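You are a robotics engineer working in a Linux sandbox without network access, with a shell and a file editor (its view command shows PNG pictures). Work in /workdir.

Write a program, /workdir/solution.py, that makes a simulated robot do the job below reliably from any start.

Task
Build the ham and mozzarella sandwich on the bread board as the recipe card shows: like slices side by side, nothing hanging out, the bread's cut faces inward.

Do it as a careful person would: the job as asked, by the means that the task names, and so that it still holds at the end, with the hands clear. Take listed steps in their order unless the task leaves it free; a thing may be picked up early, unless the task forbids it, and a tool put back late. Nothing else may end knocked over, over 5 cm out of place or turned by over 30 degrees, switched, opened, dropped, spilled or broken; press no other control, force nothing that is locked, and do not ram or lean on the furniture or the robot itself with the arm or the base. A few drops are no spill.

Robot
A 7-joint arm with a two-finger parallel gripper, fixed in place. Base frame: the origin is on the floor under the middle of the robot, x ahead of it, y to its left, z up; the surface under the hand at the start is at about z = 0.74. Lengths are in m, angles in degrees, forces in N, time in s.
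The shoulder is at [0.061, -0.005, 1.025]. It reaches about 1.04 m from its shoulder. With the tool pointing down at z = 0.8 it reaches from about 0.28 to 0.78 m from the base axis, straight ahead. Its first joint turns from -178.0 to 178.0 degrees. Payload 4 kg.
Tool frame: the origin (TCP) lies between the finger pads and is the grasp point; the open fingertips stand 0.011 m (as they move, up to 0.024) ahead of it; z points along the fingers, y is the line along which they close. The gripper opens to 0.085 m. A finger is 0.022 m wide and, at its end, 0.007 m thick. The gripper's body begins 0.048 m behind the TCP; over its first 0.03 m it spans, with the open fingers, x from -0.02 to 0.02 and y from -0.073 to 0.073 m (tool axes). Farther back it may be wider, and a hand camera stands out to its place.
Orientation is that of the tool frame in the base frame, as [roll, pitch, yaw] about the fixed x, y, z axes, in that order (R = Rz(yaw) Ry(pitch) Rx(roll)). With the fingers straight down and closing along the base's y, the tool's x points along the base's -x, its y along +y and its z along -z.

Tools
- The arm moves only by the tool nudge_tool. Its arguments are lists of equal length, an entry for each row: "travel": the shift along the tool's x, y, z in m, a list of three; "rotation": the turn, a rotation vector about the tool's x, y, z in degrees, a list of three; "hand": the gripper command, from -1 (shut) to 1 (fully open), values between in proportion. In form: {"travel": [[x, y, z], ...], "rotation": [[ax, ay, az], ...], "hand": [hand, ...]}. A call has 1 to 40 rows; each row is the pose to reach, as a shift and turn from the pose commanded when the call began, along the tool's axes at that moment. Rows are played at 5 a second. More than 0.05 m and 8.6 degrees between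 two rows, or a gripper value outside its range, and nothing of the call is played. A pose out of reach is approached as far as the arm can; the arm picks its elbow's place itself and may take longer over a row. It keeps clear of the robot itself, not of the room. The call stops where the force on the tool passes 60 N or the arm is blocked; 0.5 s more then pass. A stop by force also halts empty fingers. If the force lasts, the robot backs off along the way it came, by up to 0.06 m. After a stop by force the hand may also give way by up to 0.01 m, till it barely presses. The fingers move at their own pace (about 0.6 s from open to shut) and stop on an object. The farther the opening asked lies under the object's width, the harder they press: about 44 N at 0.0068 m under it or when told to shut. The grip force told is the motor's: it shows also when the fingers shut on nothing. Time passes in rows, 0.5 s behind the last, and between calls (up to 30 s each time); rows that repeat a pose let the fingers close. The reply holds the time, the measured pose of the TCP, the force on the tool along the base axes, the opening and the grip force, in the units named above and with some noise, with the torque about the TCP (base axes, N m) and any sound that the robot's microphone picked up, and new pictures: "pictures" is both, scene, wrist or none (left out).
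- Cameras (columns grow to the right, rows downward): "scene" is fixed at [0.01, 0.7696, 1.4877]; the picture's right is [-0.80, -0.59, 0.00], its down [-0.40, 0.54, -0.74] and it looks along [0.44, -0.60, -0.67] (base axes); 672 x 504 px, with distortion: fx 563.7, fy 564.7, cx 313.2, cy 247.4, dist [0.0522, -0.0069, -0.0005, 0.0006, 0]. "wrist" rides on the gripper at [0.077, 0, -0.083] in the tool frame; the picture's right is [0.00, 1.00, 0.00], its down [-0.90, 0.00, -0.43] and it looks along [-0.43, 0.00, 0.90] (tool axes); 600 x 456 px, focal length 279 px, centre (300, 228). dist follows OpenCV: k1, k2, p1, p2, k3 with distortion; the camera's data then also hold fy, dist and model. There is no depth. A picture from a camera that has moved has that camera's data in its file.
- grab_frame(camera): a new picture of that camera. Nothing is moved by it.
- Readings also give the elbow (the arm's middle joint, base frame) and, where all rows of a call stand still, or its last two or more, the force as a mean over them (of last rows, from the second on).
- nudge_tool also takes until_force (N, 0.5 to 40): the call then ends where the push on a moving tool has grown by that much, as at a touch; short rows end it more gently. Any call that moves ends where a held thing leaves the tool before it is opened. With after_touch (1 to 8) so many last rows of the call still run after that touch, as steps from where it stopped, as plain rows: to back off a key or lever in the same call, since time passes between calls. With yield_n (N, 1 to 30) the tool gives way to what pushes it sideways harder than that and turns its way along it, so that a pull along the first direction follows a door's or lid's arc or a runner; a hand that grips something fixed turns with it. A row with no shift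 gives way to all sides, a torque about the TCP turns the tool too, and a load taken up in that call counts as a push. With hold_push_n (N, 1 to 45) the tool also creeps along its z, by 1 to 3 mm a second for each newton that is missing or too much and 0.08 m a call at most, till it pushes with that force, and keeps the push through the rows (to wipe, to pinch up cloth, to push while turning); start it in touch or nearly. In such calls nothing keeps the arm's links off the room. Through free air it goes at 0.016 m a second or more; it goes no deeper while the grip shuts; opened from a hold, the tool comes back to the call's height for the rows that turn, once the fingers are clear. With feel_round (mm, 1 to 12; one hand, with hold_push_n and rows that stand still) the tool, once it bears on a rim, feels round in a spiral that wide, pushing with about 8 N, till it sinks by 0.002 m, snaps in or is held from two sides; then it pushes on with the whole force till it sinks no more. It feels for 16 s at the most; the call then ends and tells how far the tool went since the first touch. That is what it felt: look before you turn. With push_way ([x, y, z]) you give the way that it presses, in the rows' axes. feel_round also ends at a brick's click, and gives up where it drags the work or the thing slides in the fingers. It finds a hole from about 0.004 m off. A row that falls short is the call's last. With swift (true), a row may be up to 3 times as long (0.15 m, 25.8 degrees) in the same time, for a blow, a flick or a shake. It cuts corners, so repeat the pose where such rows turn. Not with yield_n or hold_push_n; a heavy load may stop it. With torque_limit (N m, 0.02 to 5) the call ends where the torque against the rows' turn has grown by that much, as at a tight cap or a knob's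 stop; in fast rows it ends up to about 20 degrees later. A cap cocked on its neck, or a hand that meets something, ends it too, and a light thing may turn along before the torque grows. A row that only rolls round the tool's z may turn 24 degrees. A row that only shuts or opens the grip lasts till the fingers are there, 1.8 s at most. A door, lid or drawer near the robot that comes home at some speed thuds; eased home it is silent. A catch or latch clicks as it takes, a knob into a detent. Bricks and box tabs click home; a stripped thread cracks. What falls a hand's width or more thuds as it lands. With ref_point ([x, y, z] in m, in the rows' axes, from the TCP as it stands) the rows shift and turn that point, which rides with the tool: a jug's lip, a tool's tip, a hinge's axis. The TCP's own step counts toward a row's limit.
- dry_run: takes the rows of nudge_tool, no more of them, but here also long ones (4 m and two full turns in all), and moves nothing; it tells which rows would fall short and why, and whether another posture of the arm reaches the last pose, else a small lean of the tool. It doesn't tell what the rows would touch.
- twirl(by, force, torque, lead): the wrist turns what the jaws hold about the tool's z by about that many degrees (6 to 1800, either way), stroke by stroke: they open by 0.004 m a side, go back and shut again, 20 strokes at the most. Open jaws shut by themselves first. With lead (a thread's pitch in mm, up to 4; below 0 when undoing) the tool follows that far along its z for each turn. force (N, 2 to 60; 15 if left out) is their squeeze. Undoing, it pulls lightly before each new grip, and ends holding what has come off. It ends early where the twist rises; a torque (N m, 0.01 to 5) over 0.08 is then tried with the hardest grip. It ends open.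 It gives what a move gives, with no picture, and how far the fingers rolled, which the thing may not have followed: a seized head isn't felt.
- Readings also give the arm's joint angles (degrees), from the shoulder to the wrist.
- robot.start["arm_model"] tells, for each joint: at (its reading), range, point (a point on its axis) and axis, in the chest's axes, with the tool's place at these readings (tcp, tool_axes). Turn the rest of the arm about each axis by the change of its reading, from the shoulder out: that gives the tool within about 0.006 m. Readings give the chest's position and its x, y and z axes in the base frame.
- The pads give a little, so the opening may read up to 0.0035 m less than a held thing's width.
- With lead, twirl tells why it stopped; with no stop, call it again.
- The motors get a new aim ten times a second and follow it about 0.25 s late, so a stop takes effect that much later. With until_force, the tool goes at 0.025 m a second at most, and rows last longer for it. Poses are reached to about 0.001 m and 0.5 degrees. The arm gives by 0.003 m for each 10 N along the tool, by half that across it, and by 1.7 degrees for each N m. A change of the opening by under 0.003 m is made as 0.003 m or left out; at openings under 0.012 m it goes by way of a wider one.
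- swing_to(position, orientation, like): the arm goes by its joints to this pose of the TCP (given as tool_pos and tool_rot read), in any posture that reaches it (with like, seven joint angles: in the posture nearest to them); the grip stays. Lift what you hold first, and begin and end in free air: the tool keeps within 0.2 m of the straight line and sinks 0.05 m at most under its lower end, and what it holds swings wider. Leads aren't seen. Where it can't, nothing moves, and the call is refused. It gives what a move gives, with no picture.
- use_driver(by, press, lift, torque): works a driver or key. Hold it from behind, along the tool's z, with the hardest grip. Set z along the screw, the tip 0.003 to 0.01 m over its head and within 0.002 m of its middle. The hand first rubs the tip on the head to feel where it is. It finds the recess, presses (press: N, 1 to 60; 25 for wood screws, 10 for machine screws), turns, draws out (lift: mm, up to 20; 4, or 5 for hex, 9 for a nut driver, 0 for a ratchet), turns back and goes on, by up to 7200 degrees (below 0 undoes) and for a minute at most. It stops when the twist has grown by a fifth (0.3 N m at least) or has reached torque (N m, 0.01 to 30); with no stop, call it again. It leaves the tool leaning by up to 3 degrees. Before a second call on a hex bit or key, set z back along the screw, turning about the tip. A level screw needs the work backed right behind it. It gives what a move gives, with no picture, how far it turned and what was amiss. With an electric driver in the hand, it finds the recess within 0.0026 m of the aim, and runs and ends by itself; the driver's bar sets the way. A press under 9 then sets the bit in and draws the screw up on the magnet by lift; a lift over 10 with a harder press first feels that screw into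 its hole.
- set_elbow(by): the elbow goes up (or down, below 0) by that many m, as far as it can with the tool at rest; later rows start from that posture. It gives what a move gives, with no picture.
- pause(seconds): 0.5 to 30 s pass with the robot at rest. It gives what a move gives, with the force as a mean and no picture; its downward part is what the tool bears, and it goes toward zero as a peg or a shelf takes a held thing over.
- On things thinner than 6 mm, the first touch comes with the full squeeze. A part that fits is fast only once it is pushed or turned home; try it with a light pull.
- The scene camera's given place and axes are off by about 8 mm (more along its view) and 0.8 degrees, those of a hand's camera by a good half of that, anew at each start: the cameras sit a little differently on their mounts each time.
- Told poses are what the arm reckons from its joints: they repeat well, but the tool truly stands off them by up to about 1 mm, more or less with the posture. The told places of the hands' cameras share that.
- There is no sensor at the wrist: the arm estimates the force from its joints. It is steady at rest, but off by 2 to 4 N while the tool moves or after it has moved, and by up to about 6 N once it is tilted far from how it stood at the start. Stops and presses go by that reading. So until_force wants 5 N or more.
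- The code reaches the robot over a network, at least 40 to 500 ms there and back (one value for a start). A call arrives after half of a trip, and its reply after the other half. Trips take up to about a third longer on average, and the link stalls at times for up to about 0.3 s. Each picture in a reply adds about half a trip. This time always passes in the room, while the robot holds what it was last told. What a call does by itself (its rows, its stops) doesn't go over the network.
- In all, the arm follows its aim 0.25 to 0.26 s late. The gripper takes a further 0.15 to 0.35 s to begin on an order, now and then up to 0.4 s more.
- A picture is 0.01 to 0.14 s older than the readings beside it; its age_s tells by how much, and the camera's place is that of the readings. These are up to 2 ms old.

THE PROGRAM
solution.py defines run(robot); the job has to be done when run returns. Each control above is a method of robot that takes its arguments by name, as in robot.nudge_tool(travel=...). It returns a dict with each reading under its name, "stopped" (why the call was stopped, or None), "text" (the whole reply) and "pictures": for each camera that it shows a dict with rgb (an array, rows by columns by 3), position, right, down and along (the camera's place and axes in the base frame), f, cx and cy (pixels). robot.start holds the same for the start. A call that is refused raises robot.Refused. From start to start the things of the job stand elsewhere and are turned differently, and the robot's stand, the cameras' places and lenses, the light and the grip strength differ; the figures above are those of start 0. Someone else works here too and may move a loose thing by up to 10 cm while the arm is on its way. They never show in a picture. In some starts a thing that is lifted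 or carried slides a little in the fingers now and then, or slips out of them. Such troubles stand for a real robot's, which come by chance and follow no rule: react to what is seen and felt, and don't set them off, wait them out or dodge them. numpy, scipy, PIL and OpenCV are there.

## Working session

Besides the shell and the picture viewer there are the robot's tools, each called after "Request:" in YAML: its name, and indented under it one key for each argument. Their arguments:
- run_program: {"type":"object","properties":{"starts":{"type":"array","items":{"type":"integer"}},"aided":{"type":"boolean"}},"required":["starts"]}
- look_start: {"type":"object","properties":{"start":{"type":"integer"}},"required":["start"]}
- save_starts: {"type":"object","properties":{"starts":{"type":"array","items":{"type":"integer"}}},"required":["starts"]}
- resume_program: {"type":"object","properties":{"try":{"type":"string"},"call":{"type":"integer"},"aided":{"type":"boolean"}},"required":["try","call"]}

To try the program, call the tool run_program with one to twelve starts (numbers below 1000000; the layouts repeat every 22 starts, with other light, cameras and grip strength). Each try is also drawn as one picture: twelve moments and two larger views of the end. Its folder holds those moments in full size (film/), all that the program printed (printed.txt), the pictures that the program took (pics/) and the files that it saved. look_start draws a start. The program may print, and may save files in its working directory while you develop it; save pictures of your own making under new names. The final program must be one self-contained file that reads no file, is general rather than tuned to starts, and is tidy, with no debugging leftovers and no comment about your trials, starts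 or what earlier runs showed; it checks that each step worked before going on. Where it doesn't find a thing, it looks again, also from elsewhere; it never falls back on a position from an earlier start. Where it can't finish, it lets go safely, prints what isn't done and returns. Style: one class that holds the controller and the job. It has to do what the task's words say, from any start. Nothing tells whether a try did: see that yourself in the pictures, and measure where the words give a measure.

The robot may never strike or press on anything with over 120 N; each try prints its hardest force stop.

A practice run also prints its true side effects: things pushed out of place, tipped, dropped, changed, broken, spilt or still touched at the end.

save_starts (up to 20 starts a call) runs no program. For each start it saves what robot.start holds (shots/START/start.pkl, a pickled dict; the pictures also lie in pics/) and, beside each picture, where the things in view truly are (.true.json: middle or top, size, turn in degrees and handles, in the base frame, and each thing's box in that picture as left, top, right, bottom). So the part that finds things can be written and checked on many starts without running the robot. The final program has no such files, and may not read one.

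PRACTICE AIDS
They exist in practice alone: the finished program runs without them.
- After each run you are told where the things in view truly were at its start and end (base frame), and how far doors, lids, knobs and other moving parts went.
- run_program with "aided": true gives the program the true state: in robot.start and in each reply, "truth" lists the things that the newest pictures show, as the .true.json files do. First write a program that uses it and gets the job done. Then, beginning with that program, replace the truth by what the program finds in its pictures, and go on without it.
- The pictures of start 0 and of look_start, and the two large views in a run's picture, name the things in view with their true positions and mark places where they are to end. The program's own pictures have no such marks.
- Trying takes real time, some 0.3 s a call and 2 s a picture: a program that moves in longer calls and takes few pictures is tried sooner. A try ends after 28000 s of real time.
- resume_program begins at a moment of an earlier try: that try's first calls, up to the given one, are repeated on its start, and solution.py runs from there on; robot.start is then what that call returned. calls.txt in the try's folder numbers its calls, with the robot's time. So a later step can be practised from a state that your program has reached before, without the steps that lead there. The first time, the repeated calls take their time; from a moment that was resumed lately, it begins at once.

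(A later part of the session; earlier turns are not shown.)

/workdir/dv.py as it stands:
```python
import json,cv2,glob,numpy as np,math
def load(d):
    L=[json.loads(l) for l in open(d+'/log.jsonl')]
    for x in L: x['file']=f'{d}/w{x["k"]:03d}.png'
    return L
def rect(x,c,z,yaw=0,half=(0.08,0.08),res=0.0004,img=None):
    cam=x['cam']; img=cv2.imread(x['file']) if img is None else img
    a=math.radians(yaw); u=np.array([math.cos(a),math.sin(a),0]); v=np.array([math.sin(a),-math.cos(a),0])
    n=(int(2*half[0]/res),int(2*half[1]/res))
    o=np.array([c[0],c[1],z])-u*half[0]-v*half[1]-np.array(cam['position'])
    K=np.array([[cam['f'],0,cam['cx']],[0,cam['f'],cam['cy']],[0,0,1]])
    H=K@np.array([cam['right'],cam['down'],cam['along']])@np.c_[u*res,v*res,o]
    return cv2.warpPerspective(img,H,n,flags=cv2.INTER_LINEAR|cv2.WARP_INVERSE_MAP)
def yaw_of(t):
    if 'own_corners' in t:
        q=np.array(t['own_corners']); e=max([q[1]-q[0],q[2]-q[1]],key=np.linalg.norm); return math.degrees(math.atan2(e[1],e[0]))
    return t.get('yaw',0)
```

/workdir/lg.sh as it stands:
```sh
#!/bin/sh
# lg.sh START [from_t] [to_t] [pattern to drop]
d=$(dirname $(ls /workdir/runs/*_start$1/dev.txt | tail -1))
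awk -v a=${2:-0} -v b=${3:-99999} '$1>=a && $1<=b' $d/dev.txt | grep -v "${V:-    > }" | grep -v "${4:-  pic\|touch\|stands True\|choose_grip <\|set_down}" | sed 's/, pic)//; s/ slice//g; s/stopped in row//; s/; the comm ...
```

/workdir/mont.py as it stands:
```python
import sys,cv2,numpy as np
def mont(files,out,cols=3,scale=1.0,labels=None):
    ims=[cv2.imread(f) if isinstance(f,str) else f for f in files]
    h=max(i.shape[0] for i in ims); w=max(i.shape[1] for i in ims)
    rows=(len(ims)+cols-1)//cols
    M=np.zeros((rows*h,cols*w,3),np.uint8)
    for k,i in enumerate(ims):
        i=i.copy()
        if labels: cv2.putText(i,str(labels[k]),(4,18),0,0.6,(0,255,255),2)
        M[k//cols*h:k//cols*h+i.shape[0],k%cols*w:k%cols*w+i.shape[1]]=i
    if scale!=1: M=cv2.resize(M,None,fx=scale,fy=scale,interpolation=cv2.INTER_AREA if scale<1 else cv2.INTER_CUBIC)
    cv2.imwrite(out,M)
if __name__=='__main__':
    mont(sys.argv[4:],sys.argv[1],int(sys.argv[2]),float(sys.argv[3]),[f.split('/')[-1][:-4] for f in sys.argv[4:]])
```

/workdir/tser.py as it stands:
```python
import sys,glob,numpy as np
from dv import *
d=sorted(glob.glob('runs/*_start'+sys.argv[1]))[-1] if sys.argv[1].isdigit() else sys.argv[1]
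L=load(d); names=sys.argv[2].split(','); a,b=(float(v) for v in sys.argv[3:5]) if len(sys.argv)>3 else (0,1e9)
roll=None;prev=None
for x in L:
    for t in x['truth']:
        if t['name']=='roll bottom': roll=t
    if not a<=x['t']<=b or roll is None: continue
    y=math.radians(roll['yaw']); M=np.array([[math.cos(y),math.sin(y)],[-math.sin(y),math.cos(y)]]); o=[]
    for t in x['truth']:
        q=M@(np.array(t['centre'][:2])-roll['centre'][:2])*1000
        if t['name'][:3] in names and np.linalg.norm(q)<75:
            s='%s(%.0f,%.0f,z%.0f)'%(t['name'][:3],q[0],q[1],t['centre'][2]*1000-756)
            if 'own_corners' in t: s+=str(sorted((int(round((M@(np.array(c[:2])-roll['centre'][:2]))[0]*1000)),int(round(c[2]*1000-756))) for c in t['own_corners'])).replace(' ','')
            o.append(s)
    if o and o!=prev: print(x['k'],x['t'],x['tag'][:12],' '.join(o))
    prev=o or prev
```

```bash
cd /workdir; V=zzz W=200 ./lg.sh 15 168 250 "  pic" | head -120
```

```text
 168.3 > move<view<locate 2 miss [ .1 -.1 -.2] F 1.3 cmd 85.0 w 85.1 g .1
 168.3 locate (<courgette [.5202 .1186] yaw 6 base .7738 fit 1.00 | true-[ .7 -.7] yaw 1 z .778 tilt 0> w .0851 g .1 F 1.3
 168.3 ACCEPT <courgette [.5202 .1186] yaw 6 base .7738 fit 1.00 | true-[ .7 -.7] yaw 1 z .778 tilt 0> SEAT true-[ 0. -.2] yaw 0 z .778 tilt 0
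 172.1 > move<view<locate 12 miss [0. .1 1.6] F 1.1 cmd 85.0 w 85.1 g .1
 172.1 locate (<tomato [ .46 -.2695] yaw -0 base .7438 fit 1.00 | true-[-0. -.5] yaw 0 z .748 tilt 0> w .0851 g .1 F 1.1
 172.1 choose_grip <G [ .46 -.2695] h -19 t 0 s 0> w .0851 g .1 F 1.1
 173.8 > move<lower_around<advance 3 miss [-.2 .5 .2] F 1.0 cmd 66.0 w 66.5 g .0
 176.5 > descend<touch<lower_around 8 miss [ .2 -.4 -.8] F 2.3 cmd 66.0 w 66.5 g .1
 177.6 > move<touch<lower_around 2 miss [-.5 .4 .7] F .6 cmd 66.0 w 66.5 g .1
 178.7 > touch<lower_around<advance 2 miss [ .5 -.5 2.1] F 4.5 cmd 66.0 w 66.5 g .1
 179.8 > rise<touch<lower_around 2 miss [ 0. 0. -2.1] F .4 cmd 66.0 w 66.5 g .0
 179.8 touch .7441 w .0665 g .0 F .4
 179.8 lower_around (<G [ .4596 -.2692] h -19 t 0 s 0>, .7441) w .0665 g .0 F .4
 180.9 > move<close_on<advance 2 miss [-.3 .6 -.1] F -2.4 cmd 66.0 w 66.5 g .0
 182.8 > hand<close_on<advance 4 miss [ 0. -.1 .3] F -1.0 cmd 45.0 w 43.7 g 3.6
 185.2 squeeze 3.3000 w .0437 g 3.3 F -1.0
 185.2 close_on True w .0437 g 3.3 F -1.0
 186.7 > move<carry<advance 4 miss [-.2 -.5 -.6] F -2.2 cmd 45.0 w 43.7 g 3.3
 186.7 in_hand 0 w .0437 g 3.3 z .7778 true-[1.6 .2] yaw 0 z .780 tilt 1
 189.5 > move<carry<advance 9 miss [-.2 .5 -.3] F .8 cmd 45.0 w 43.7 g 2.5
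 190.8 > move<carry<advance 3 miss [.1 .6 .2] F -1.6 cmd 45.0 w 43.7 g 2.9
 192.3 > move<carry<advance 4 miss [ .3 -.3 -.1] F .0 cmd 45.0 w 43.7 g 2.9
 192.3 in_hand 0 w .0437 g 2.9 z .7998 true-[1. 0.] yaw 0 z .803 tilt 1
 192.3 stands True w .0437 g 2.9 F .0
 192.3 set_down > (tomato, <G [.5497 .1216] h 7 t 0 s 0>, .7808)
 194.4 > move<set_down<carry 5 miss [ .3 -.2 -.5] F .4 cmd 45.0 w 43.7 g 2.4
 196.1 > move<set_down<carry 5 miss [-0. -.2 -.2] F .5 cmd 45.0 w 43.7 g 3.0
 198.0 > hand<set_down<carry 4 miss [0. 0. .1] F .0 cmd 66.0 w 66.5 g .0
 199.5 > rise<set_down<carry 4 miss [-.4 .1 .4] F .1 cmd 66.0 w 66.5 g .1
 201.4 > hand<view<carry 4 miss [ 0. 0. -.1] F .0 cmd 85.0 w 85.1 g .1
 202.6 > move<view<carry 2 miss [ .5 .4 -.3] F .4 cmd 85.0 w 85.1 g .1
 202.6 stands True w .0851 g .1 F .4
 204.0 > move<view<locate 2 miss [-.1 0. .2] F -.3 cmd 85.0 w 85.1 g .1
 204.0 locate (<tomato [.5507 .122 ] yaw 0 base .7808 fit 1.00 | true-[ .3 -1. ] yaw 0 z .785 tilt 0> w .0851 g .1 F -.3
 204.0 ACCEPT <tomato [.5507 .122 ] yaw 0 base .7808 fit 1.00 | true-[ .3 -1. ] yaw 0 z .785 tilt 0> SEAT true-[ 1.2 -.8] yaw 0 z .785 tilt 0
 207.1 > move<view<locate 10 miss [-1.1 -.2 1.5] F .3 cmd 85.0 w 85.1 g .0
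 207.1 locate (<tomato [ .4516 -.1615] yaw -0 base .7438 fit 1.00 | true-[ .4 -.5] yaw 0 z .748 tilt 0> w .0851 g .0 F .3
 207.1 choose_grip <G [ .4516 -.1615] h -22 t 0 s 0> w .0851 g .0 F .3
 208.8 > move<lower_around<advance 3 miss [ .6 -.6 -.4] F .4 cmd 66.0 w 66.1 g .0
 211.2 > descend<touch<lower_around 7 miss [ .5 .5 -0. ] F 2.6 cmd 66.0 w 66.1 g .0
 212.3 > move<touch<lower_around 2 miss [-.2 -.3 .3] F 2.0 cmd 66.0 w 66.1 g .0
 213.4 > touch<lower_around<advance 2 miss [-.2 0. 2. ] F 5.6 cmd 66.0 w 66.5 g .5
 214.5 > rise<touch<lower_around 2 miss [ 0. 0. -1.9] F 1.0 cmd 66.0 w 66.5 g .4
 214.5 touch .7440 w .0665 g .4 F 1.0
 214.5 lower_around (<G [ .4515 -.1616] h -22 t 0 s 0>, .7440) w .0665 g .4 F 1.0
 215.6 > move<close_on<advance 2 miss [-.6 .1 .2] F -.1 cmd 66.0 w 66.5 g .0
 217.8 > hand<close_on<advance 4 miss [ 0. 0. -.3] F .6 cmd 45.0 w 45.1 g .4
 217.8 STOP hand<close_on<advance 4: left the tool [.4509, -.1615, .7664] [-1.0, .5, .6] .0451 .4
 219.2 > hand<close_on<advance 4 miss [ .1 -.1 .1] F .5 cmd 45.0 w 44.8 g 1.0
 221.6 squeeze .9000 w .0448 g 1.0 F .5
 221.6 close_on True w .0448 g 1.0 F .5
 223.1 > move<carry<advance 4 miss [ .1 .4 -.1] F .5 cmd 45.0 w 44.8 g .4
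 225.9 squeeze .4333 w .0448 g .7 F .3
 225.9 in_hand 0 w .0448 g .7 z .7778 true-[ 1.7 -.3] yaw 0 z .781 tilt 0
 227.7 > move<carry<advance 5 miss [ .4 -.4 .4] F .5 cmd 45.0 w 44.8 g 1.2
 229.0 > move<carry<advance 3 miss [-.6 -.1 -.3] F -.7 cmd 45.0 w 44.8 g .8
 230.5 > move<carry<advance 4 miss [-.4 .5 -.1] F -.8 cmd 45.0 w 44.8 g .6
 233.3 squeeze .8667 w .0448 g .9 F -.7
 233.3 in_hand 0 w .0448 g .9 z .7998 true-[1.9 .2] yaw 0 z .803 tilt 0
 233.3 stands True w .0448 g .9 F -.7
 233.3 set_down > (tomato, <G [.4922 .1147] h 7 t 0 s 0>, .7808)
 234.8 > move<set_down<carry 4 miss [ .5 0. -0. ] F -.8 cmd 45.0 w 44.8 g 1.0
 236.5 > move<set_down<carry 5 miss [-.7 .1 -.4] F .9 cmd 45.0 w 44.8 g .7
 238.6 > hand<set_down<carry 4 miss [ .5 -.5 .3] F -.2 cmd 66.0 w 66.1 g .0
 240.1 > rise<set_down<carry 4 miss [-.2 .2 .1] F -.6 cmd 66.0 w 66.1 g .0
 242.0 > hand<view<carry 4 miss [0. .1 .1] F -.6 cmd 85.0 w 84.7 g .2
 243.3 > move<view<carry 3 miss [-.3 -.5 .1] F 1.3 cmd 85.0 w 84.7 g .0
 243.3 stands True w .0847 g .0 F 1.3
 244.7 > move<view<locate 2 miss [ 0. -.4 -.2] F .2 cmd 85.0 w 84.7 g .0
 244.7 locate (<tomato [.4931 .1147] yaw -0 base .7808 fit 1.00 | true-[-.1 -.7] yaw 0 z .785 tilt 0> w .0847 g .0 F .2
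 244.7 ACCEPT <tomato [.4931 .1147] yaw -0 base .7808 fit 1.00 | true-[-.1 -.7] yaw 0 z .785 tilt 0> SEAT true-[ .8 -.8] yaw 0 z .785 tilt 0
 244.7 stands True w .0847 g .0 F .2
 247.7 > move<view<locate 9 miss [ .4 -.1 0. ] F -.3 cmd 85.0 w 84.7 g .0
 247.7 locate (<mozzarella [ .5242 -.156 ] yaw 0 base .7438 fit 1.00 | true-[-.2 -0. ] yaw 0 z .749 > w .0847 g .0 F -.3
 247.7 choose_grip <G [ .5242 -.156 ] h -19 t 0 s 0> w .0847 g .0 F -.3
 249.6 > move<lower_around<advance 3 miss [-.5 .3 -.2] F 1.0 cmd 66.0 w 66.1 g .1
```

```bash
cd /workdir; cat src/dev.py
```

```text
import json, sys, time
class Dev(SandwichMaker):
    def __init__(s, robot):
        super().__init__(robot); s.k=0; s.f=open('log.jsonl','w'); s.g=open('dev.txt','w'); s.truth=[]
    def log(s,*a):
        print('%6.1f'%s.reply['time_s'],*a,file=s.g); s.g.flush()
    def stack(s):
        f=sys._getframe(2); o=[]
        while f and len(o)<3:
            if f.f_code.co_name not in o+['<genexpr>','wrap']: o.append(f.f_code.co_name)
            f=f.f_back
        return '<'.join(o)
    def snap(s):
        o=s.robot.grab_frame(camera='wrist'); c=o['pictures']['wrist']; s.truth=o.get('truth') or []
        cv2.imwrite(f'w{s.k:03d}.png',c['rgb'][:,:,::-1]); r=s.reply
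        tag=s.stack()+' '+(RECIPE[len(s.laid)][0] if len(s.laid)<11 else 'end')
        s.f.write(json.dumps(dict(k=s.k,tag=tag,truth=s.truth,mount=s.mount.tolist(),cam={a:(b.tolist() if hasattr(b,'tolist') else b) for a,b in c.items() if a!='rgb'},tool=[r['tool_pos'],r['tool_rot'],r['gripper_width'],r['grasp_force']],t=r['time_s']))+'\n'); s.f.flush()
        s.log('  pic',s.k,tag); s.k+=1
        return s.develop(c,*s.pose(),r['gripper_width'])
    def tru(s,p):
        T=[t for t in s.truth if t['name']==p.name]
        if not T: return 'no truth'
        t=min(T,key=lambda t:np.linalg.norm(t['centre'][:2]-p.xy)); y=t.get('yaw',0)
        if 'own_corners' in t:
            q=np.array(t['own_corners']); e=max([q[1]-q[0],q[2]-q[1]],key=np.linalg.norm); y=s.bearing(e)
        return 'true-%s yaw %.0f z %.3f %s'%(np.round(s.local(np.array(t['centre'][:2]),p)*1000,1),s.nearest(y-p.yaw,0) if p.name[0] not in 'tm' else 0,t['centre'][2],' '.join('%s %s'%(k,t[k]) for k in('tilt','lies_open') if k in t))
    def fmt(s,v):
        if isinstance(v,Picture): return 'pic'
        if isinstance(v,Sighting): return '<%s %s yaw %.0f base %.4f fit %.2f | %s>'%(v.name,np.round(v.xy,4),v.yaw,v.base,v.fit,s.tru(v))
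        if isinstance(v,Grip): return '<G %s h %.0f t %.0f s %d>'%(np.round(v.xy,4),v.heading,v.tilt,v.side)
        if isinstance(v,(tuple,list)): return '('+', '.join(map(s.fmt,v))+')'
        if isinstance(v,float): return '%.4f'%v
        if isinstance(v,np.ndarray): return str(np.round(v,4))
        return str(v)
    def play(s,rows,**o):
        try: return super().play(rows,**o)
        finally:
            r=s.reply
            s.log('   >',s.stack(),len(rows),'miss',np.round((np.array(r['tool_pos'])-rows[-1][0])*1000,1),'F',r['force'][2],'cmd %.1f w %.1f g'%(rows[-1][2]*1000,r['gripper_width']*1000),r['grasp_force'])
            if r['stopped']: s.log('  STOP',s.stack(),r['stopped'][:70],r['tool_pos'],r['force'],r['gripper_width'],r['grasp_force'])
            for l in r['text'].split('\n'):
                if 'reach' in l or 'sound' in l or 'heard' in l or 'short' in l: s.log('  TEXT',s.stack(),l[:200])
    def accept(s,p,pic):
        s.log('ACCEPT',s.fmt(p),'SEAT',s.tru(s.seat())); super().accept(p,pic)
    def calibrate(s):
        r=super().calibrate(); s.log('calibrate',r,np.round(s.mount[:3]*1000,1),np.round(np.degrees(s.mount[3:]),2),'table',s.table); return r
    def survey(s,w,turn=90):
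        super().survey(w,turn); s.log('survey',turn,{n:s.fmt(s.spots[n]) for n in w})
    def in_hand(s,pic,name,grip,z):
        r=super().in_hand(pic,name,grip,z); tcp,R=s.pose()
        s.log('in_hand',s.fmt(r),'w',s.reply['gripper_width'],'g',s.reply['grasp_force'],'z %.4f'%z,s.tru(Sighting(name,(tcp+R.apply([0,0,s.tip(s.opening)]))[:2],grip.heading,z))); return r
def _wrap(n,args):
    def wrap(s,*a,**k):
        if args: s.log(n,'>',s.fmt(a))
        r=getattr(SandwichMaker,n)(s,*a,**k)
        if not args: s.log(n,s.fmt(r),'w',s.reply['gripper_width'],'g',s.reply['grasp_force'],'F',s.reply['force'][2])
        return r
    setattr(Dev,n,wrap)
for n in 'locate choose_grip lower_around close_on stands squeeze touch lies_rumpled hangs_out'.split(): _wrap(n,0)
for n in 'give_back review drag follow_board move_along set_down'.split(): _wrap(n,1)
def run(robot):
    Dev(robot).run()
```

```bash
cd /workdir; ls runs/035_start15 | grep -v "^w" ; ls runs/035_start15/film; grep "    > " runs/035_start15/dev.txt | awk '{for(i=1;i<=NF;i++){if($i=="F")f=$(i+1); if($i=="g")g=$(i+1)}; if (f>4.5||f<-4.5||g>3) print}' | sed 's/  */ /g' | cut -c1-140 | head -70
```

```text
calls.txt
dev.txt
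film
film.png
log.jsonl
pics
printed.txt
solution.py
00_0s.png
01_38s.png
02_67s.png
03_94s.png
04_118s.png
05_151s.png
06_183s.png
07_226s.png
08_280s.png
09_348s.png
10_435s.png
11_519s.png
 61.4 > touch<prepare<run 2 miss [0.1 0.2 1.6] F 5.1 cmd 85.0 w 85.8 g 0.9
 182.8 > hand<close_on<advance 4 miss [ 0. -0.1 0.3] F -1.0 cmd 45.0 w 43.7 g 3.6
 186.7 > move<carry<advance 4 miss [-0.2 -0.5 -0.6] F -2.2 cmd 45.0 w 43.7 g 3.3
 213.4 > touch<lower_around<advance 2 miss [-0.2 0. 2. ] F 5.6 cmd 66.0 w 66.5 g 0.5
 254.3 > touch<lower_around<advance 2 miss [ 0.4 -0. 2.1] F 5.5 cmd 66.0 w 66.1 g 0.6
 291.7 > touch<lower_around<advance 2 miss [ 0.6 -0.3 1.8] F 6.3 cmd 66.0 w 66.8 g 0.8
 328.1 > touch<lower_around<advance 2 miss [ 1.4 -0.4 3.6] F 8.7 cmd 28.0 w 28.3 g 0.5
 330.3 > rise<close_on<advance 2 miss [0.2 0. 2.2] F 4.8 cmd 28.0 w 28.0 g 0.1
 332.2 > hand<close_on<advance 4 miss [ 1.2 -1. 0.7] F 4.4 cmd 0.0 w 2.8 g 35.6
 334.3 > move<carry<advance 7 miss [-1.8 0.5 -2.6] F 0.2 cmd 0.0 w 2.8 g 35.9
 337.9 > move<carry<advance 13 miss [-0. 0. -1.] F 0.0 cmd 0.0 w 2.4 g 36.0
 339.5 > move<carry<advance 4 miss [0.7 0.1 0.6] F -0.1 cmd 0.0 w 2.4 g 35.9
 342.2 > move<carry<advance 10 miss [-0.3 0.4 0.2] F 0.7 cmd 0.0 w 2.4 g 35.8
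 344.4 > move<drape<set_down 6 miss [-0.2 -0. -0.4] F 1.1 cmd 0.0 w 2.4 g 35.6
 347.3 > drape<set_down<carry 11 miss [ 0. -0.1 0.6] F 1.5 cmd 0.0 w 2.4 g 35.7
 348.2 > drape<set_down<carry 1 miss [ 0.1 -0.2 -0.6] F 1.5 cmd 0.0 w 2.4 g 36.1
 372.1 > touch<lower_around<advance 2 miss [ 1. -1. 3.6] F 6.2 cmd 28.0 w 28.3 g 0.4
 374.2 > rise<close_on<advance 2 miss [ 0.1 -0.5 2.3] F 5.3 cmd 28.0 w 28.3 g 0.3
 376.1 > hand<close_on<advance 4 miss [-0.3 -1. 0.7] F 7.5 cmd 0.0 w 2.8 g 35.7
 378.2 > move<carry<advance 7 miss [ 0.5 1.1 -3.6] F 0.4 cmd 0.0 w 2.8 g 35.5
 381.9 > move<carry<advance 13 miss [-0.7 0.3 0.6] F 0.5 cmd 0.0 w 2.4 g 35.5
 383.3 > move<carry<advance 4 miss [-0. 0.2 -0.8] F 0.0 cmd 0.0 w 2.4 g 35.9
 385.8 > move<carry<advance 9 miss [-0.8 -0.1 1. ] F 0.3 cmd 0.0 w 2.4 g 35.7
 387.5 > move<drape<set_down 3 miss [ 0.3 -0.3 0.1] F -1.1 cmd 0.0 w 2.4 g 35.9
 390.4 > drape<set_down<carry 11 miss [ 0.4 -0.1 -0.2] F 0.8 cmd 0.0 w 2.4 g 35.1
 391.3 > drape<set_down<carry 1 miss [-0. 0. -0.] F 1.6 cmd 0.0 w 2.4 g 35.9
```

View /workdir/runs/035_start15/film.png

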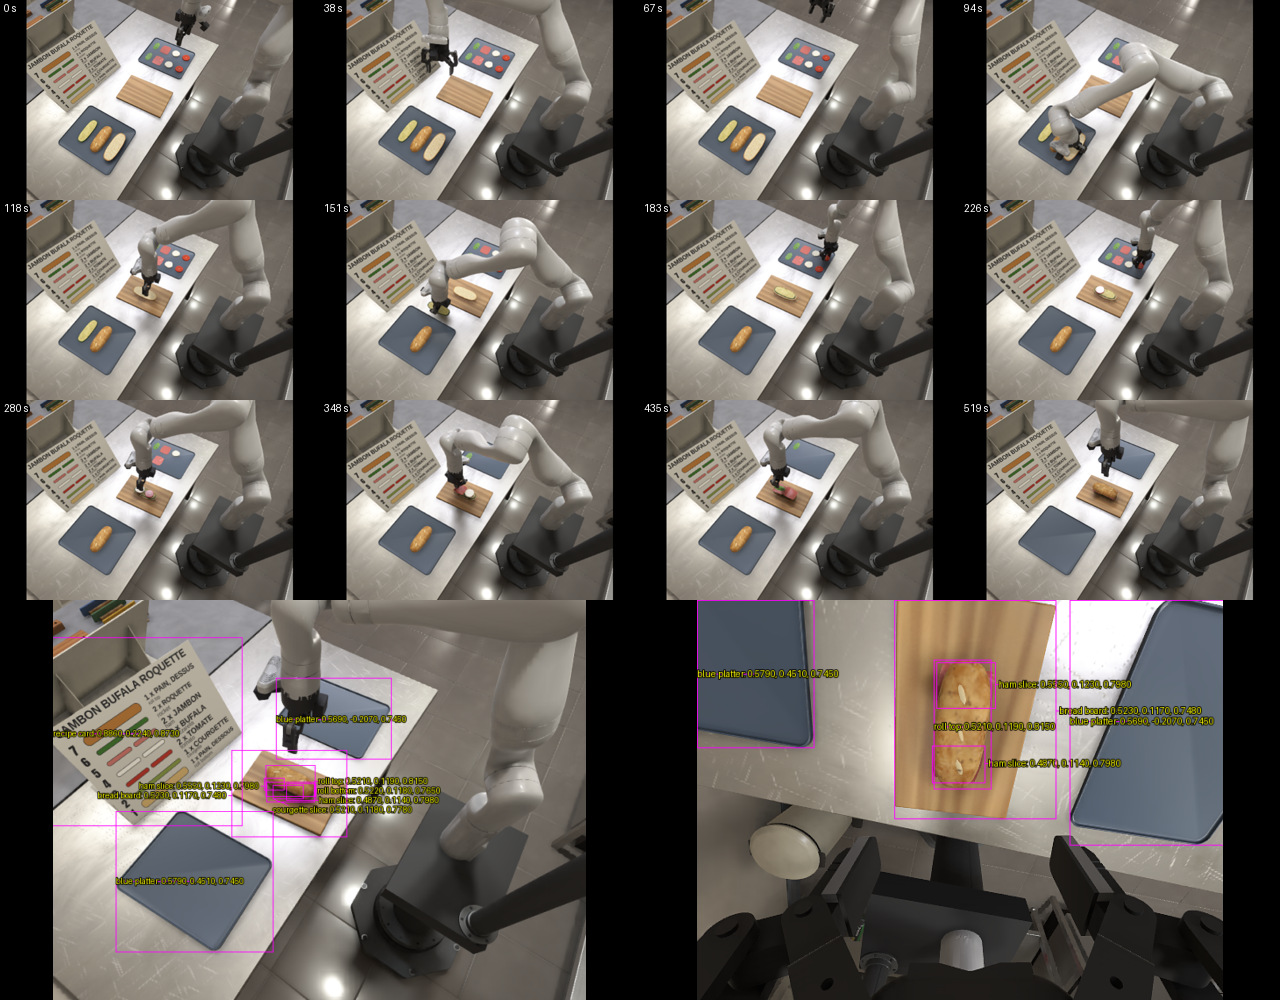

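```bash
cd /workdir; grep "  pic" runs/035_start15/dev.txt | grep -i "tomato\|mozz" | head -30; cat ms.py; grep -h "hand<close_on" runs/03[015]_*/dev.txt | grep "cmd 4[2-5]\.0" | grep "    > " | awk '{print $(NF-4),$(NF-2),$NF}' | sort | uniq -c | sort -k3n | awk '{printf "%s/%s/%s x%s; ",$2,$3,$4,$1}'
```

```text
 172.1   pic 27 view<locate<advance tomato slice
 173.8   pic 28 lower_around<advance<run tomato slice
 186.7   pic 29 carry<advance<run tomato slice
 192.3   pic 30 carry<advance<run tomato slice
 202.6   pic 31 view<carry<advance tomato slice
 204.0   pic 32 view<locate<advance tomato slice
 207.1   pic 33 view<locate<advance tomato slice
 208.8   pic 34 lower_around<advance<run tomato slice
 223.1   pic 35 carry<advance<run tomato slice
 230.5   pic 36 carry<advance<run tomato slice
 243.3   pic 37 view<carry<advance tomato slice
 244.7   pic 38 view<locate<advance tomato slice
 247.7   pic 39 view<locate<advance mozzarella slice
 249.6   pic 40 lower_around<advance<run mozzarella slice
 262.2   pic 41 carry<advance<run mozzarella slice
 268.5   pic 42 carry<advance<run mozzarella slice
 279.9   pic 43 view<carry<advance mozzarella slice
 281.3   pic 44 view<locate<advance mozzarella slice
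 285.0   pic 45 view<locate<advance mozzarella slice
 287.1   pic 46 lower_around<advance<run mozzarella slice
 299.8   pic 47 carry<advance<run mozzarella slice
 305.8   pic 48 carry<advance<run mozzarella slice
 316.0   pic 49 view<carry<advance mozzarella slice
 317.5   pic 50 view<locate<advance mozzarella slice
import sys,cv2,glob
from mont import mont
d=sorted(glob.glob('runs/*_start'+sys.argv[1]))[-1] if sys.argv[1].isdigit() else sys.argv[1]
ks=list(map(int,sys.argv[2].split(','))); cols=int(sys.argv[3]); sc=float(sys.argv[4])
x0,y0,x1,y1=map(int,sys.argv[5:9]) if len(sys.argv)>5 else (130,60,470,400)
mont([cv2.resize(cv2.imread(f'{d}/w{k:03d}.png')[y0:y1,x0:x1],None,fx=sc,fy=sc,interpolation=cv2.INTER_CUBIC) for k in ks],'my/a.png',cols,1,list(map(str,ks)))
45.0/43.5/0.1 x1; 45.0/43.6/3.4 x1; 45.0/43.7/3.6 x1; 45.0/44.0/2.2 x1; 45.0/44.3/3.1 x1; 45.0/44.5/1.8 x1; 45.0/44.8/0.7 x1; 45.0/44.8/1.0 x1; 45.0/44.8/1.7 x1; 45.0/44.8/2.0 x2; 44.0/44.9/2.7 x1; 45.0/44.9/0.0 x1; 45.0/44.9/2.1 x1; 45.0/44.9/2.2 x1; 45.0/44.9/2.3 x1; 45.0/45.1/0.4 x1; 45.0/45.1/1.6 x1; 45.0/45.1/2.0 x1; 45.0/45.1/2.1 x1; 45.0/45.1/1.2 x2; 44.0/45.2/1.8 x1; 45.0/45.2/1.8 x1; 44.0/45.3/2.5 x1; 45.0/45.3/1.7 x1; 45.0/45.4/1.4 x1; 45.0/45.4/1.5 x1; 45.0/45.4/1.9 x1; 45.0/45.5/1.7 x1; 45.0/45.5/2.1 x1; 45.0/45.6/0.9 x1; 45.0/45.6/1.2 x1; 45.0/45.6/1.3 x1; 45.0/45.6/1.6 x1; 45.0/45.6/1.9 x1; 45.0/45.6/2.0 x1; 45.0/45.6/2.5 x1; 45.0/45.6/1.5 x2; 45.0/45.6/1.7 x3; 45.0/45.6/1.8 x3; 45.0/45.7/2.1 x1; 45.0/45.9/0.2 x1; 45.0/45.9/1.0 x1; 45.0/45.9/1.6 x2; 45.0/46.0/0.7 x1; 45.0/46.0/0.8 x1; 45.0/46.0/0.9 x1; 45.0/46.0/1.1 x1; 45.0/46.0/1.3 x1; 45.0/46.0/1.5 x1; 45.0/46.0/1.7 x1; 45.0/46.1/0.9 x1; 45.0/46.1/3.2 x1; 45.0/46.4/0.1 x1; 45.0/47.2/0.0 x1; 45.0/47.4/0.1 x1; 45.0/47.6/0.1 x1; 45.0/47.9/0.0 x1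; 45.0/50.3/2.2 x1; 
```

```bash
cd /workdir; python3 ms.py 15 27,29,32,33,35,38 3 2.6 220 130 380 290; sed -n '/18[0-9]\.[0-9]/p' runs/035_start15/calls.txt | head -12 | cut -c1-250;  grep -n " 21[5-9]\.\| 22[0-2]\." runs/035_start15/calls.txt | head -12 | cut -c1-250
```

```text
107 180.9 s nudge_tool
108 182.8 s nudge_tool
109 184.0 s pause
110 185.2 s pause
111 186.7 s nudge_tool
112 186.9 s grab_frame
113 189.5 s nudge_tool
134:134 215.6 s nudge_tool
135:135 217.8 s nudge_tool
136:136 219.2 s nudge_tool
137:137 220.4 s pause
138:138 221.6 s pause
```

View /workdir/my/a.png

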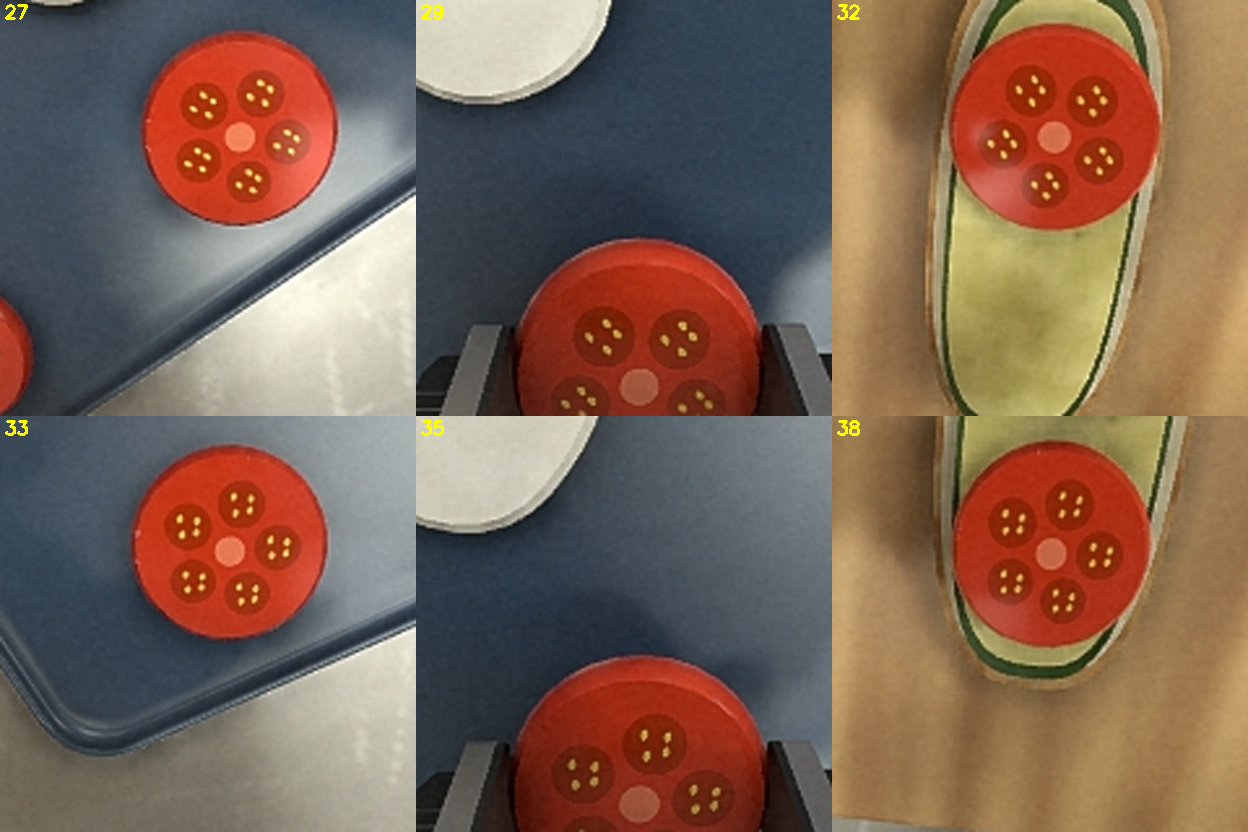

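```bash
cd /workdir; V=zzz W=190 ./lg.sh 19 399 500 "zzzz" | grep -v "hand<view\|stands True" | head -80; python3 tser.py runs/035_start19 roc 399 510
```

```text
 399.4 > move<view<locate 2 miss [ .8 -.2 -.9] F .8 cmd 85.0 w 84.8 g .1
 399.4 pic 62 view<locate<advance ham
 399.4 locate (<ham [.5575 .2126] yaw 98 base .7975 fit .82 | true-[-1.6 -.3] yaw -3 z .799 op 1.0> w .0848 g .1 F .8
 399.4 ACCEPT <ham [.5575 .2126] yaw 98 base .7975 fit .82 | true-[-1.6 -.3] yaw -3 z .799 op 1.0> SEAT true-[-2.7 -.3] yaw -2 z .799 op 1.0
 402.3 > move<view<locate 9 miss [-.9 -.7 .8] F .8 cmd 85.0 w 84.8 g .1
 402.3 pic 63 view<locate<advance rocket leaf
 402.3 locate (<rocket leaf [ .7388 -.0048] yaw 93 base .7440 fit 1.00 | true-[ .8 -.3] yaw 0 z .745 op 1.0> w .0848 g .1 F .8
 402.3 choose_grip <G [ .7388 -.0048] h 273 t 0 s 0> w .0848 g .1 F .8
 406.1 > move<lower_around<advance 13 miss [-.1 .6 -.4] F -.1 cmd 44.0 w 44.3 g .1
 406.1 pic 64 lower_around<advance<run rocket leaf
 408.6 > descend<touch<lower_around 7 miss [ .2 -.9 .3] F 2.6 cmd 44.0 w 44.3 g .1
 409.7 > move<touch<lower_around 2 miss [.5 .2 .6] F 1.6 cmd 44.0 w 44.3 g .0
 410.8 > touch<lower_around<advance 2 miss [-.5 -.1 1.9] F 3.5 cmd 44.0 w 44.3 g .1
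 411.9 > rise<touch<lower_around 2 miss [-.1 .1 -1.9] F 1.1 cmd 44.0 w 44.3 g .1
 411.9 touch .7442 w .0443 g .1 F 1.1
 411.9 lower_around (<G [ .7382 -.0042] h 273 t 0 s 0>, .7442) w .0443 g .1 F 1.1
 413.4 > close_on<advance<run 2 miss [-.2 .4 .3] F 1.6 cmd 13.5 w 13.7 g .0
 413.4 close_on True w .0137 g .0 F 1.6
 414.9 > move<carry<advance 4 miss [-.1 -.2 -.7] F -2.7 cmd 13.5 w 13.7 g .0
 414.9 pic 65 carry<advance<run rocket leaf
 414.9 in_hand 0 w .0137 g .0 z .7770 true-[ 1.6 -.2] yaw -1 z .784 op .72
 420.8 > move<carry<advance 24 miss [-0. -.4 .3] F -.3 cmd 13.5 w 13.7 g .0
 421.9 > move<carry<advance 2 miss [.1 .1 .2] F -.1 cmd 13.5 w 13.7 g .0
 423.3 > move<carry<advance 4 miss [ .5 -.2 .2] F -1.0 cmd 13.5 w 13.7 g .1
 425.6 > move<carry<advance 8 miss [-.8 -.2 -0. ] F .6 cmd 13.5 w 13.7 g .1
 425.6 pic 66 carry<advance<run rocket leaf
 425.6 in_hand 0 w .0137 g .1 z .8175 true-[-44.6 5.8] yaw 1 z .753 op .94
 425.6 set_down > (rocket leaf, <G [.5507 .2763] h 96 t 0 s 0>, .7995)
 427.6 > move<set_down<carry 5 miss [-0. -.7 -1.2] F .5 cmd 13.5 w 13.7 g .0
 428.7 > move<set_down<carry 2 miss [.3 .6 .3] F -.9 cmd 13.5 w 13.7 g .1
 430.4 > move<set_down<carry 5 miss [-.2 -0. -.1] F .3 cmd 13.5 w 13.7 g .1
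 432.5 > hand<set_down<carry 4 miss [.1 0. .1] F .2 cmd 44.0 w 44.3 g .1
 434.0 > rise<set_down<carry 4 miss [ .6 -.4 .5] F -1.3 cmd 44.0 w 44.3 g .1
 438.6 > move<view<carry 10 miss [-.3 .8 -.2] F 1.3 cmd 85.0 w 85.3 g .0
 438.6 pic 67 view<carry<advance rocket leaf
 440.0 > move<view<locate 2 miss [ .1 -0. -.3] F .8 cmd 85.0 w 85.3 g .1
 440.0 pic 68 view<locate<advance rocket leaf
 440.0 stands False w .0853 g .1 F .8
 440.0 lies_rumpled False w .0853 g .1 F .8
 443.3 > move<view<locate 11 miss [ .5 -.3 .9] F -1.1 cmd 85.0 w 85.3 g .0
 443.3 pic 69 view<locate<advance rocket leaf
 443.3 stands False w .0853 g .0 F -1.1
 443.3 lies_rumpled False w .0853 g .0 F -1.1
 447.7 > move<view<locate 16 miss [-1.9 -1.1 -.2] F 1.0 cmd 85.0 w 85.3 g .0
 447.7 pic 70 view<locate<advance rocket leaf
 447.7 locate (<rocket leaf [ .7444 -.1121] yaw 93 base .7440 fit 1.00 | true-[ .1 -.6] yaw 0 z .745 op 1.0> w .0853 g .0 F 1.0
 447.7 choose_grip <G [ .7444 -.1121] h 273 t 0 s 0> w .0853 g .0 F 1.0
 451.2 > move<lower_around<advance 12 miss [ .1 -.1 -.1] F .8 cmd 44.0 w 44.3 g .2
 451.2 pic 71 lower_around<advance<run rocket leaf
 453.7 > descend<touch<lower_around 7 miss [-.4 .2 -.3] F 1.5 cmd 44.0 w 44.3 g .0
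 454.8 > move<touch<lower_around 2 miss [ .5 -.2 -.3] F 2.0 cmd 44.0 w 44.3 g .0
 455.9 > touch<lower_around<advance 2 miss [-.1 .1 1.9] F 4.0 cmd 44.0 w 44.7 g .0
 456.9 > rise<touch<lower_around 2 miss [-.5 .2 -1.4] F 1.3 cmd 44.0 w 44.3 g .1
 456.9 touch .7442 w .0443 g .1 F 1.3
 456.9 lower_around (<G [ .7441 -.112 ] h 273 t 0 s 0>, .7442) w .0443 g .1 F 1.3
 458.0 > close_on<advance<run 2 miss [ .7 -.2 .5] F 3.4 cmd 13.5 w 13.7 g .9
 458.0 close_on True w .0137 g .9 F 3.4
 459.5 > move<carry<advance 4 miss [-.3 -0. -.3] F .2 cmd 13.5 w 13.7 g .0
 459.5 pic 72 carry<advance<run rocket leaf
 459.5 in_hand 0 w .0137 g .0 z .7770 true-[.1 .1] yaw 1 z .784 op .72
 465.5 > move<carry<advance 24 miss [ .2 -0. -.2] F .5 cmd 13.5 w 13.7 g .0
 466.6 > move<carry<advance 2 miss [-.1 .8 .3] F .9 cmd 13.5 w 13.7 g .1
 468.1 > move<carry<advance 4 miss [ .3 -1. -0. ] F -1.7 cmd 13.5 w 13.7 g .1
 470.4 > move<carry<advance 8 miss [-.5 .3 .4] F .2 cmd 13.5 w 13.7 g .1
 470.4 pic 73 carry<advance<run rocket leaf
 470.4 in_hand 0 w .0137 g .1 z .8175 true-[-2.5 .5] yaw 2 z .809 op .41
 470.4 set_down > (rocket leaf, <G [.5507 .2763] h 96 t 0 s 0>, .7995)
 472.4 > move<set_down<carry 5 miss [ .8 -.5 -.8] F .2 cmd 13.5 w 13.7 g .1
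 473.5 > move<set_down<carry 2 miss [-.3 .1 .7] F .7 cmd 13.5 w 13.7 g .1
 475.2 > move<set_down<carry 5 miss [-.1 .1 -.2] F 1.1 cmd 13.5 w 13.7 g .1
 477.1 > hand<set_down<carry 4 miss [0. 0. .1] F 1.1 cmd 44.0 w 44.7 g .1
 478.6 > rise<set_down<carry 4 miss [ .2 .3 -.1] F -.2 cmd 44.0 w 44.7 g .1
 483.1 > move<view<carry 10 miss [-.4 -.4 .2] F 1.2 cmd 85.0 w 84.8 g .0
 483.1 pic 74 view<carry<advance rocket leaf
 484.6 > move<view<locate 2 miss [ 0. .5 -.4] F .9 cmd 85.0 w 84.8 g .1
 484.6 pic 75 view<locate<advance rocket leaf
 484.6 stands False w .0848 g .1 F .9
 484.6 lies_rumpled False w .0848 g .1 F .9
 484.6 locate (<rocket leaf [.5199 .2337] yaw 84 base .7560 fit .71 | true-[ 14.7 -11.6] yaw -21 z .802 op .74> w .0848 g .1 F .9
 484.6 choose_grip <G [.5199 .2337] h 84 t 0 s 0> w .0848 g .1 F .9
74 483.1 view<carry<a roc(-5,-21,z46)[(-24,64),(-20,56),(11,40),(13,26)]
```

```bash
cd /workdir; python3 ms.py 19 65,66,68,72,73,75 3 1.5 160 130 440 400; cp my/a.png my/b.png; grep "pic.*carry<advance<run rocket\|in_hand.*z 0.8173\|in_hand.*z 0.7768" runs/035_start18/dev.txt | sed 's/  */ /g' | awk '$1>389' | cut -c1-110
```

```text
 405.2 pic 65 carry<advance<run rocket leaf
 405.2 in_hand 0 w 0.014 g 0.1 z 0.7768 true-[-2.3 -0.4] yaw 1 z 0.785 lies_open 0.74
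 412.0 pic 66 carry<advance<run rocket leaf
 412.0 in_hand None w 0.014 g 0.1 z 0.8173 true-[-1.5 1.4] yaw 7 z 0.815 lies_open 0.46
 438.9 pic 69 carry<advance<run rocket leaf
 438.9 in_hand 0 w 0.0131 g 0.0 z 0.7768 true-[ 2.8 -0. ] yaw 1 z 0.769 lies_open 0.44
 445.9 pic 70 carry<advance<run rocket leaf
 445.9 in_hand None w 0.0131 g 0.0 z 0.8173 true-[ 47.2 -86.4] yaw 12 z 0.748 lies_open 1.0
 474.6 pic 73 carry<advance<run rocket leaf
 474.6 in_hand 0 w 0.0136 g 0.1 z 0.7768 true-[0. 0.1] yaw 0 z 0.786 lies_open 0.68
 481.6 pic 74 carry<advance<run rocket leaf
 481.6 in_hand 0 w 0.0136 g 0.0 z 0.8173 true-[-0. -0.6] yaw 3 z 0.827 lies_open 0.7
 510.3 pic 79 carry<advance<run rocket leaf
 510.3 in_hand None w 0.0131 g 0.1 z 0.8173 true-[2.1 2.6] yaw 5 z 0.748 lies_open 0.96
 535.3 pic 82 carry<advance<run rocket leaf
 535.3 in_hand None w 0.012 g 0.0 z 0.8173 true-[0.8 0.9] yaw 5 z 0.748 lies_open 1.0
 580.5 pic 87 carry<advance<run rocket leaf
 580.5 in_hand None w 0.014 g 0.2 z 0.7768 true-[2.4 0.7] yaw -3 z 0.748 lies_open 0.98
 604.3 pic 90 carry<advance<run rocket leaf
 604.3 in_hand 0 w 0.0115 g 0.1 z 0.7768 true-[0.3 0.1] yaw -2 z 0.770 lies_open 0.59
 608.6 pic 91 carry<advance<run rocket leaf
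 608.6 in_hand None w 0.0115 g 0.0 z 0.8173 true-[ 38.4 -87.9] yaw 0 z 0.750 lies_open 1.0
 635.8 pic 94 carry<advance<run rocket leaf
 635.8 in_hand None w 0.0115 g 0.1 z 0.8173 true-[-0.2 0.2] yaw 0 z 0.744 lies_open 1.0
 687.3 pic 99 carry<advance<run rocket leaf
 687.3 in_hand 0 w 0.0131 g 0.1 z 0.8173 true-[-0.5 -0.5] yaw 2 z 0.825 lies_open 0.72
 689.2 pic 100 carry<advance<run rocket leaf
 689.2 in_hand 0 w 0.0131 g 0.0 z 0.8173 true-[ 0.2 -1.1] yaw 3 z 0.825 lies_open 0.72
```

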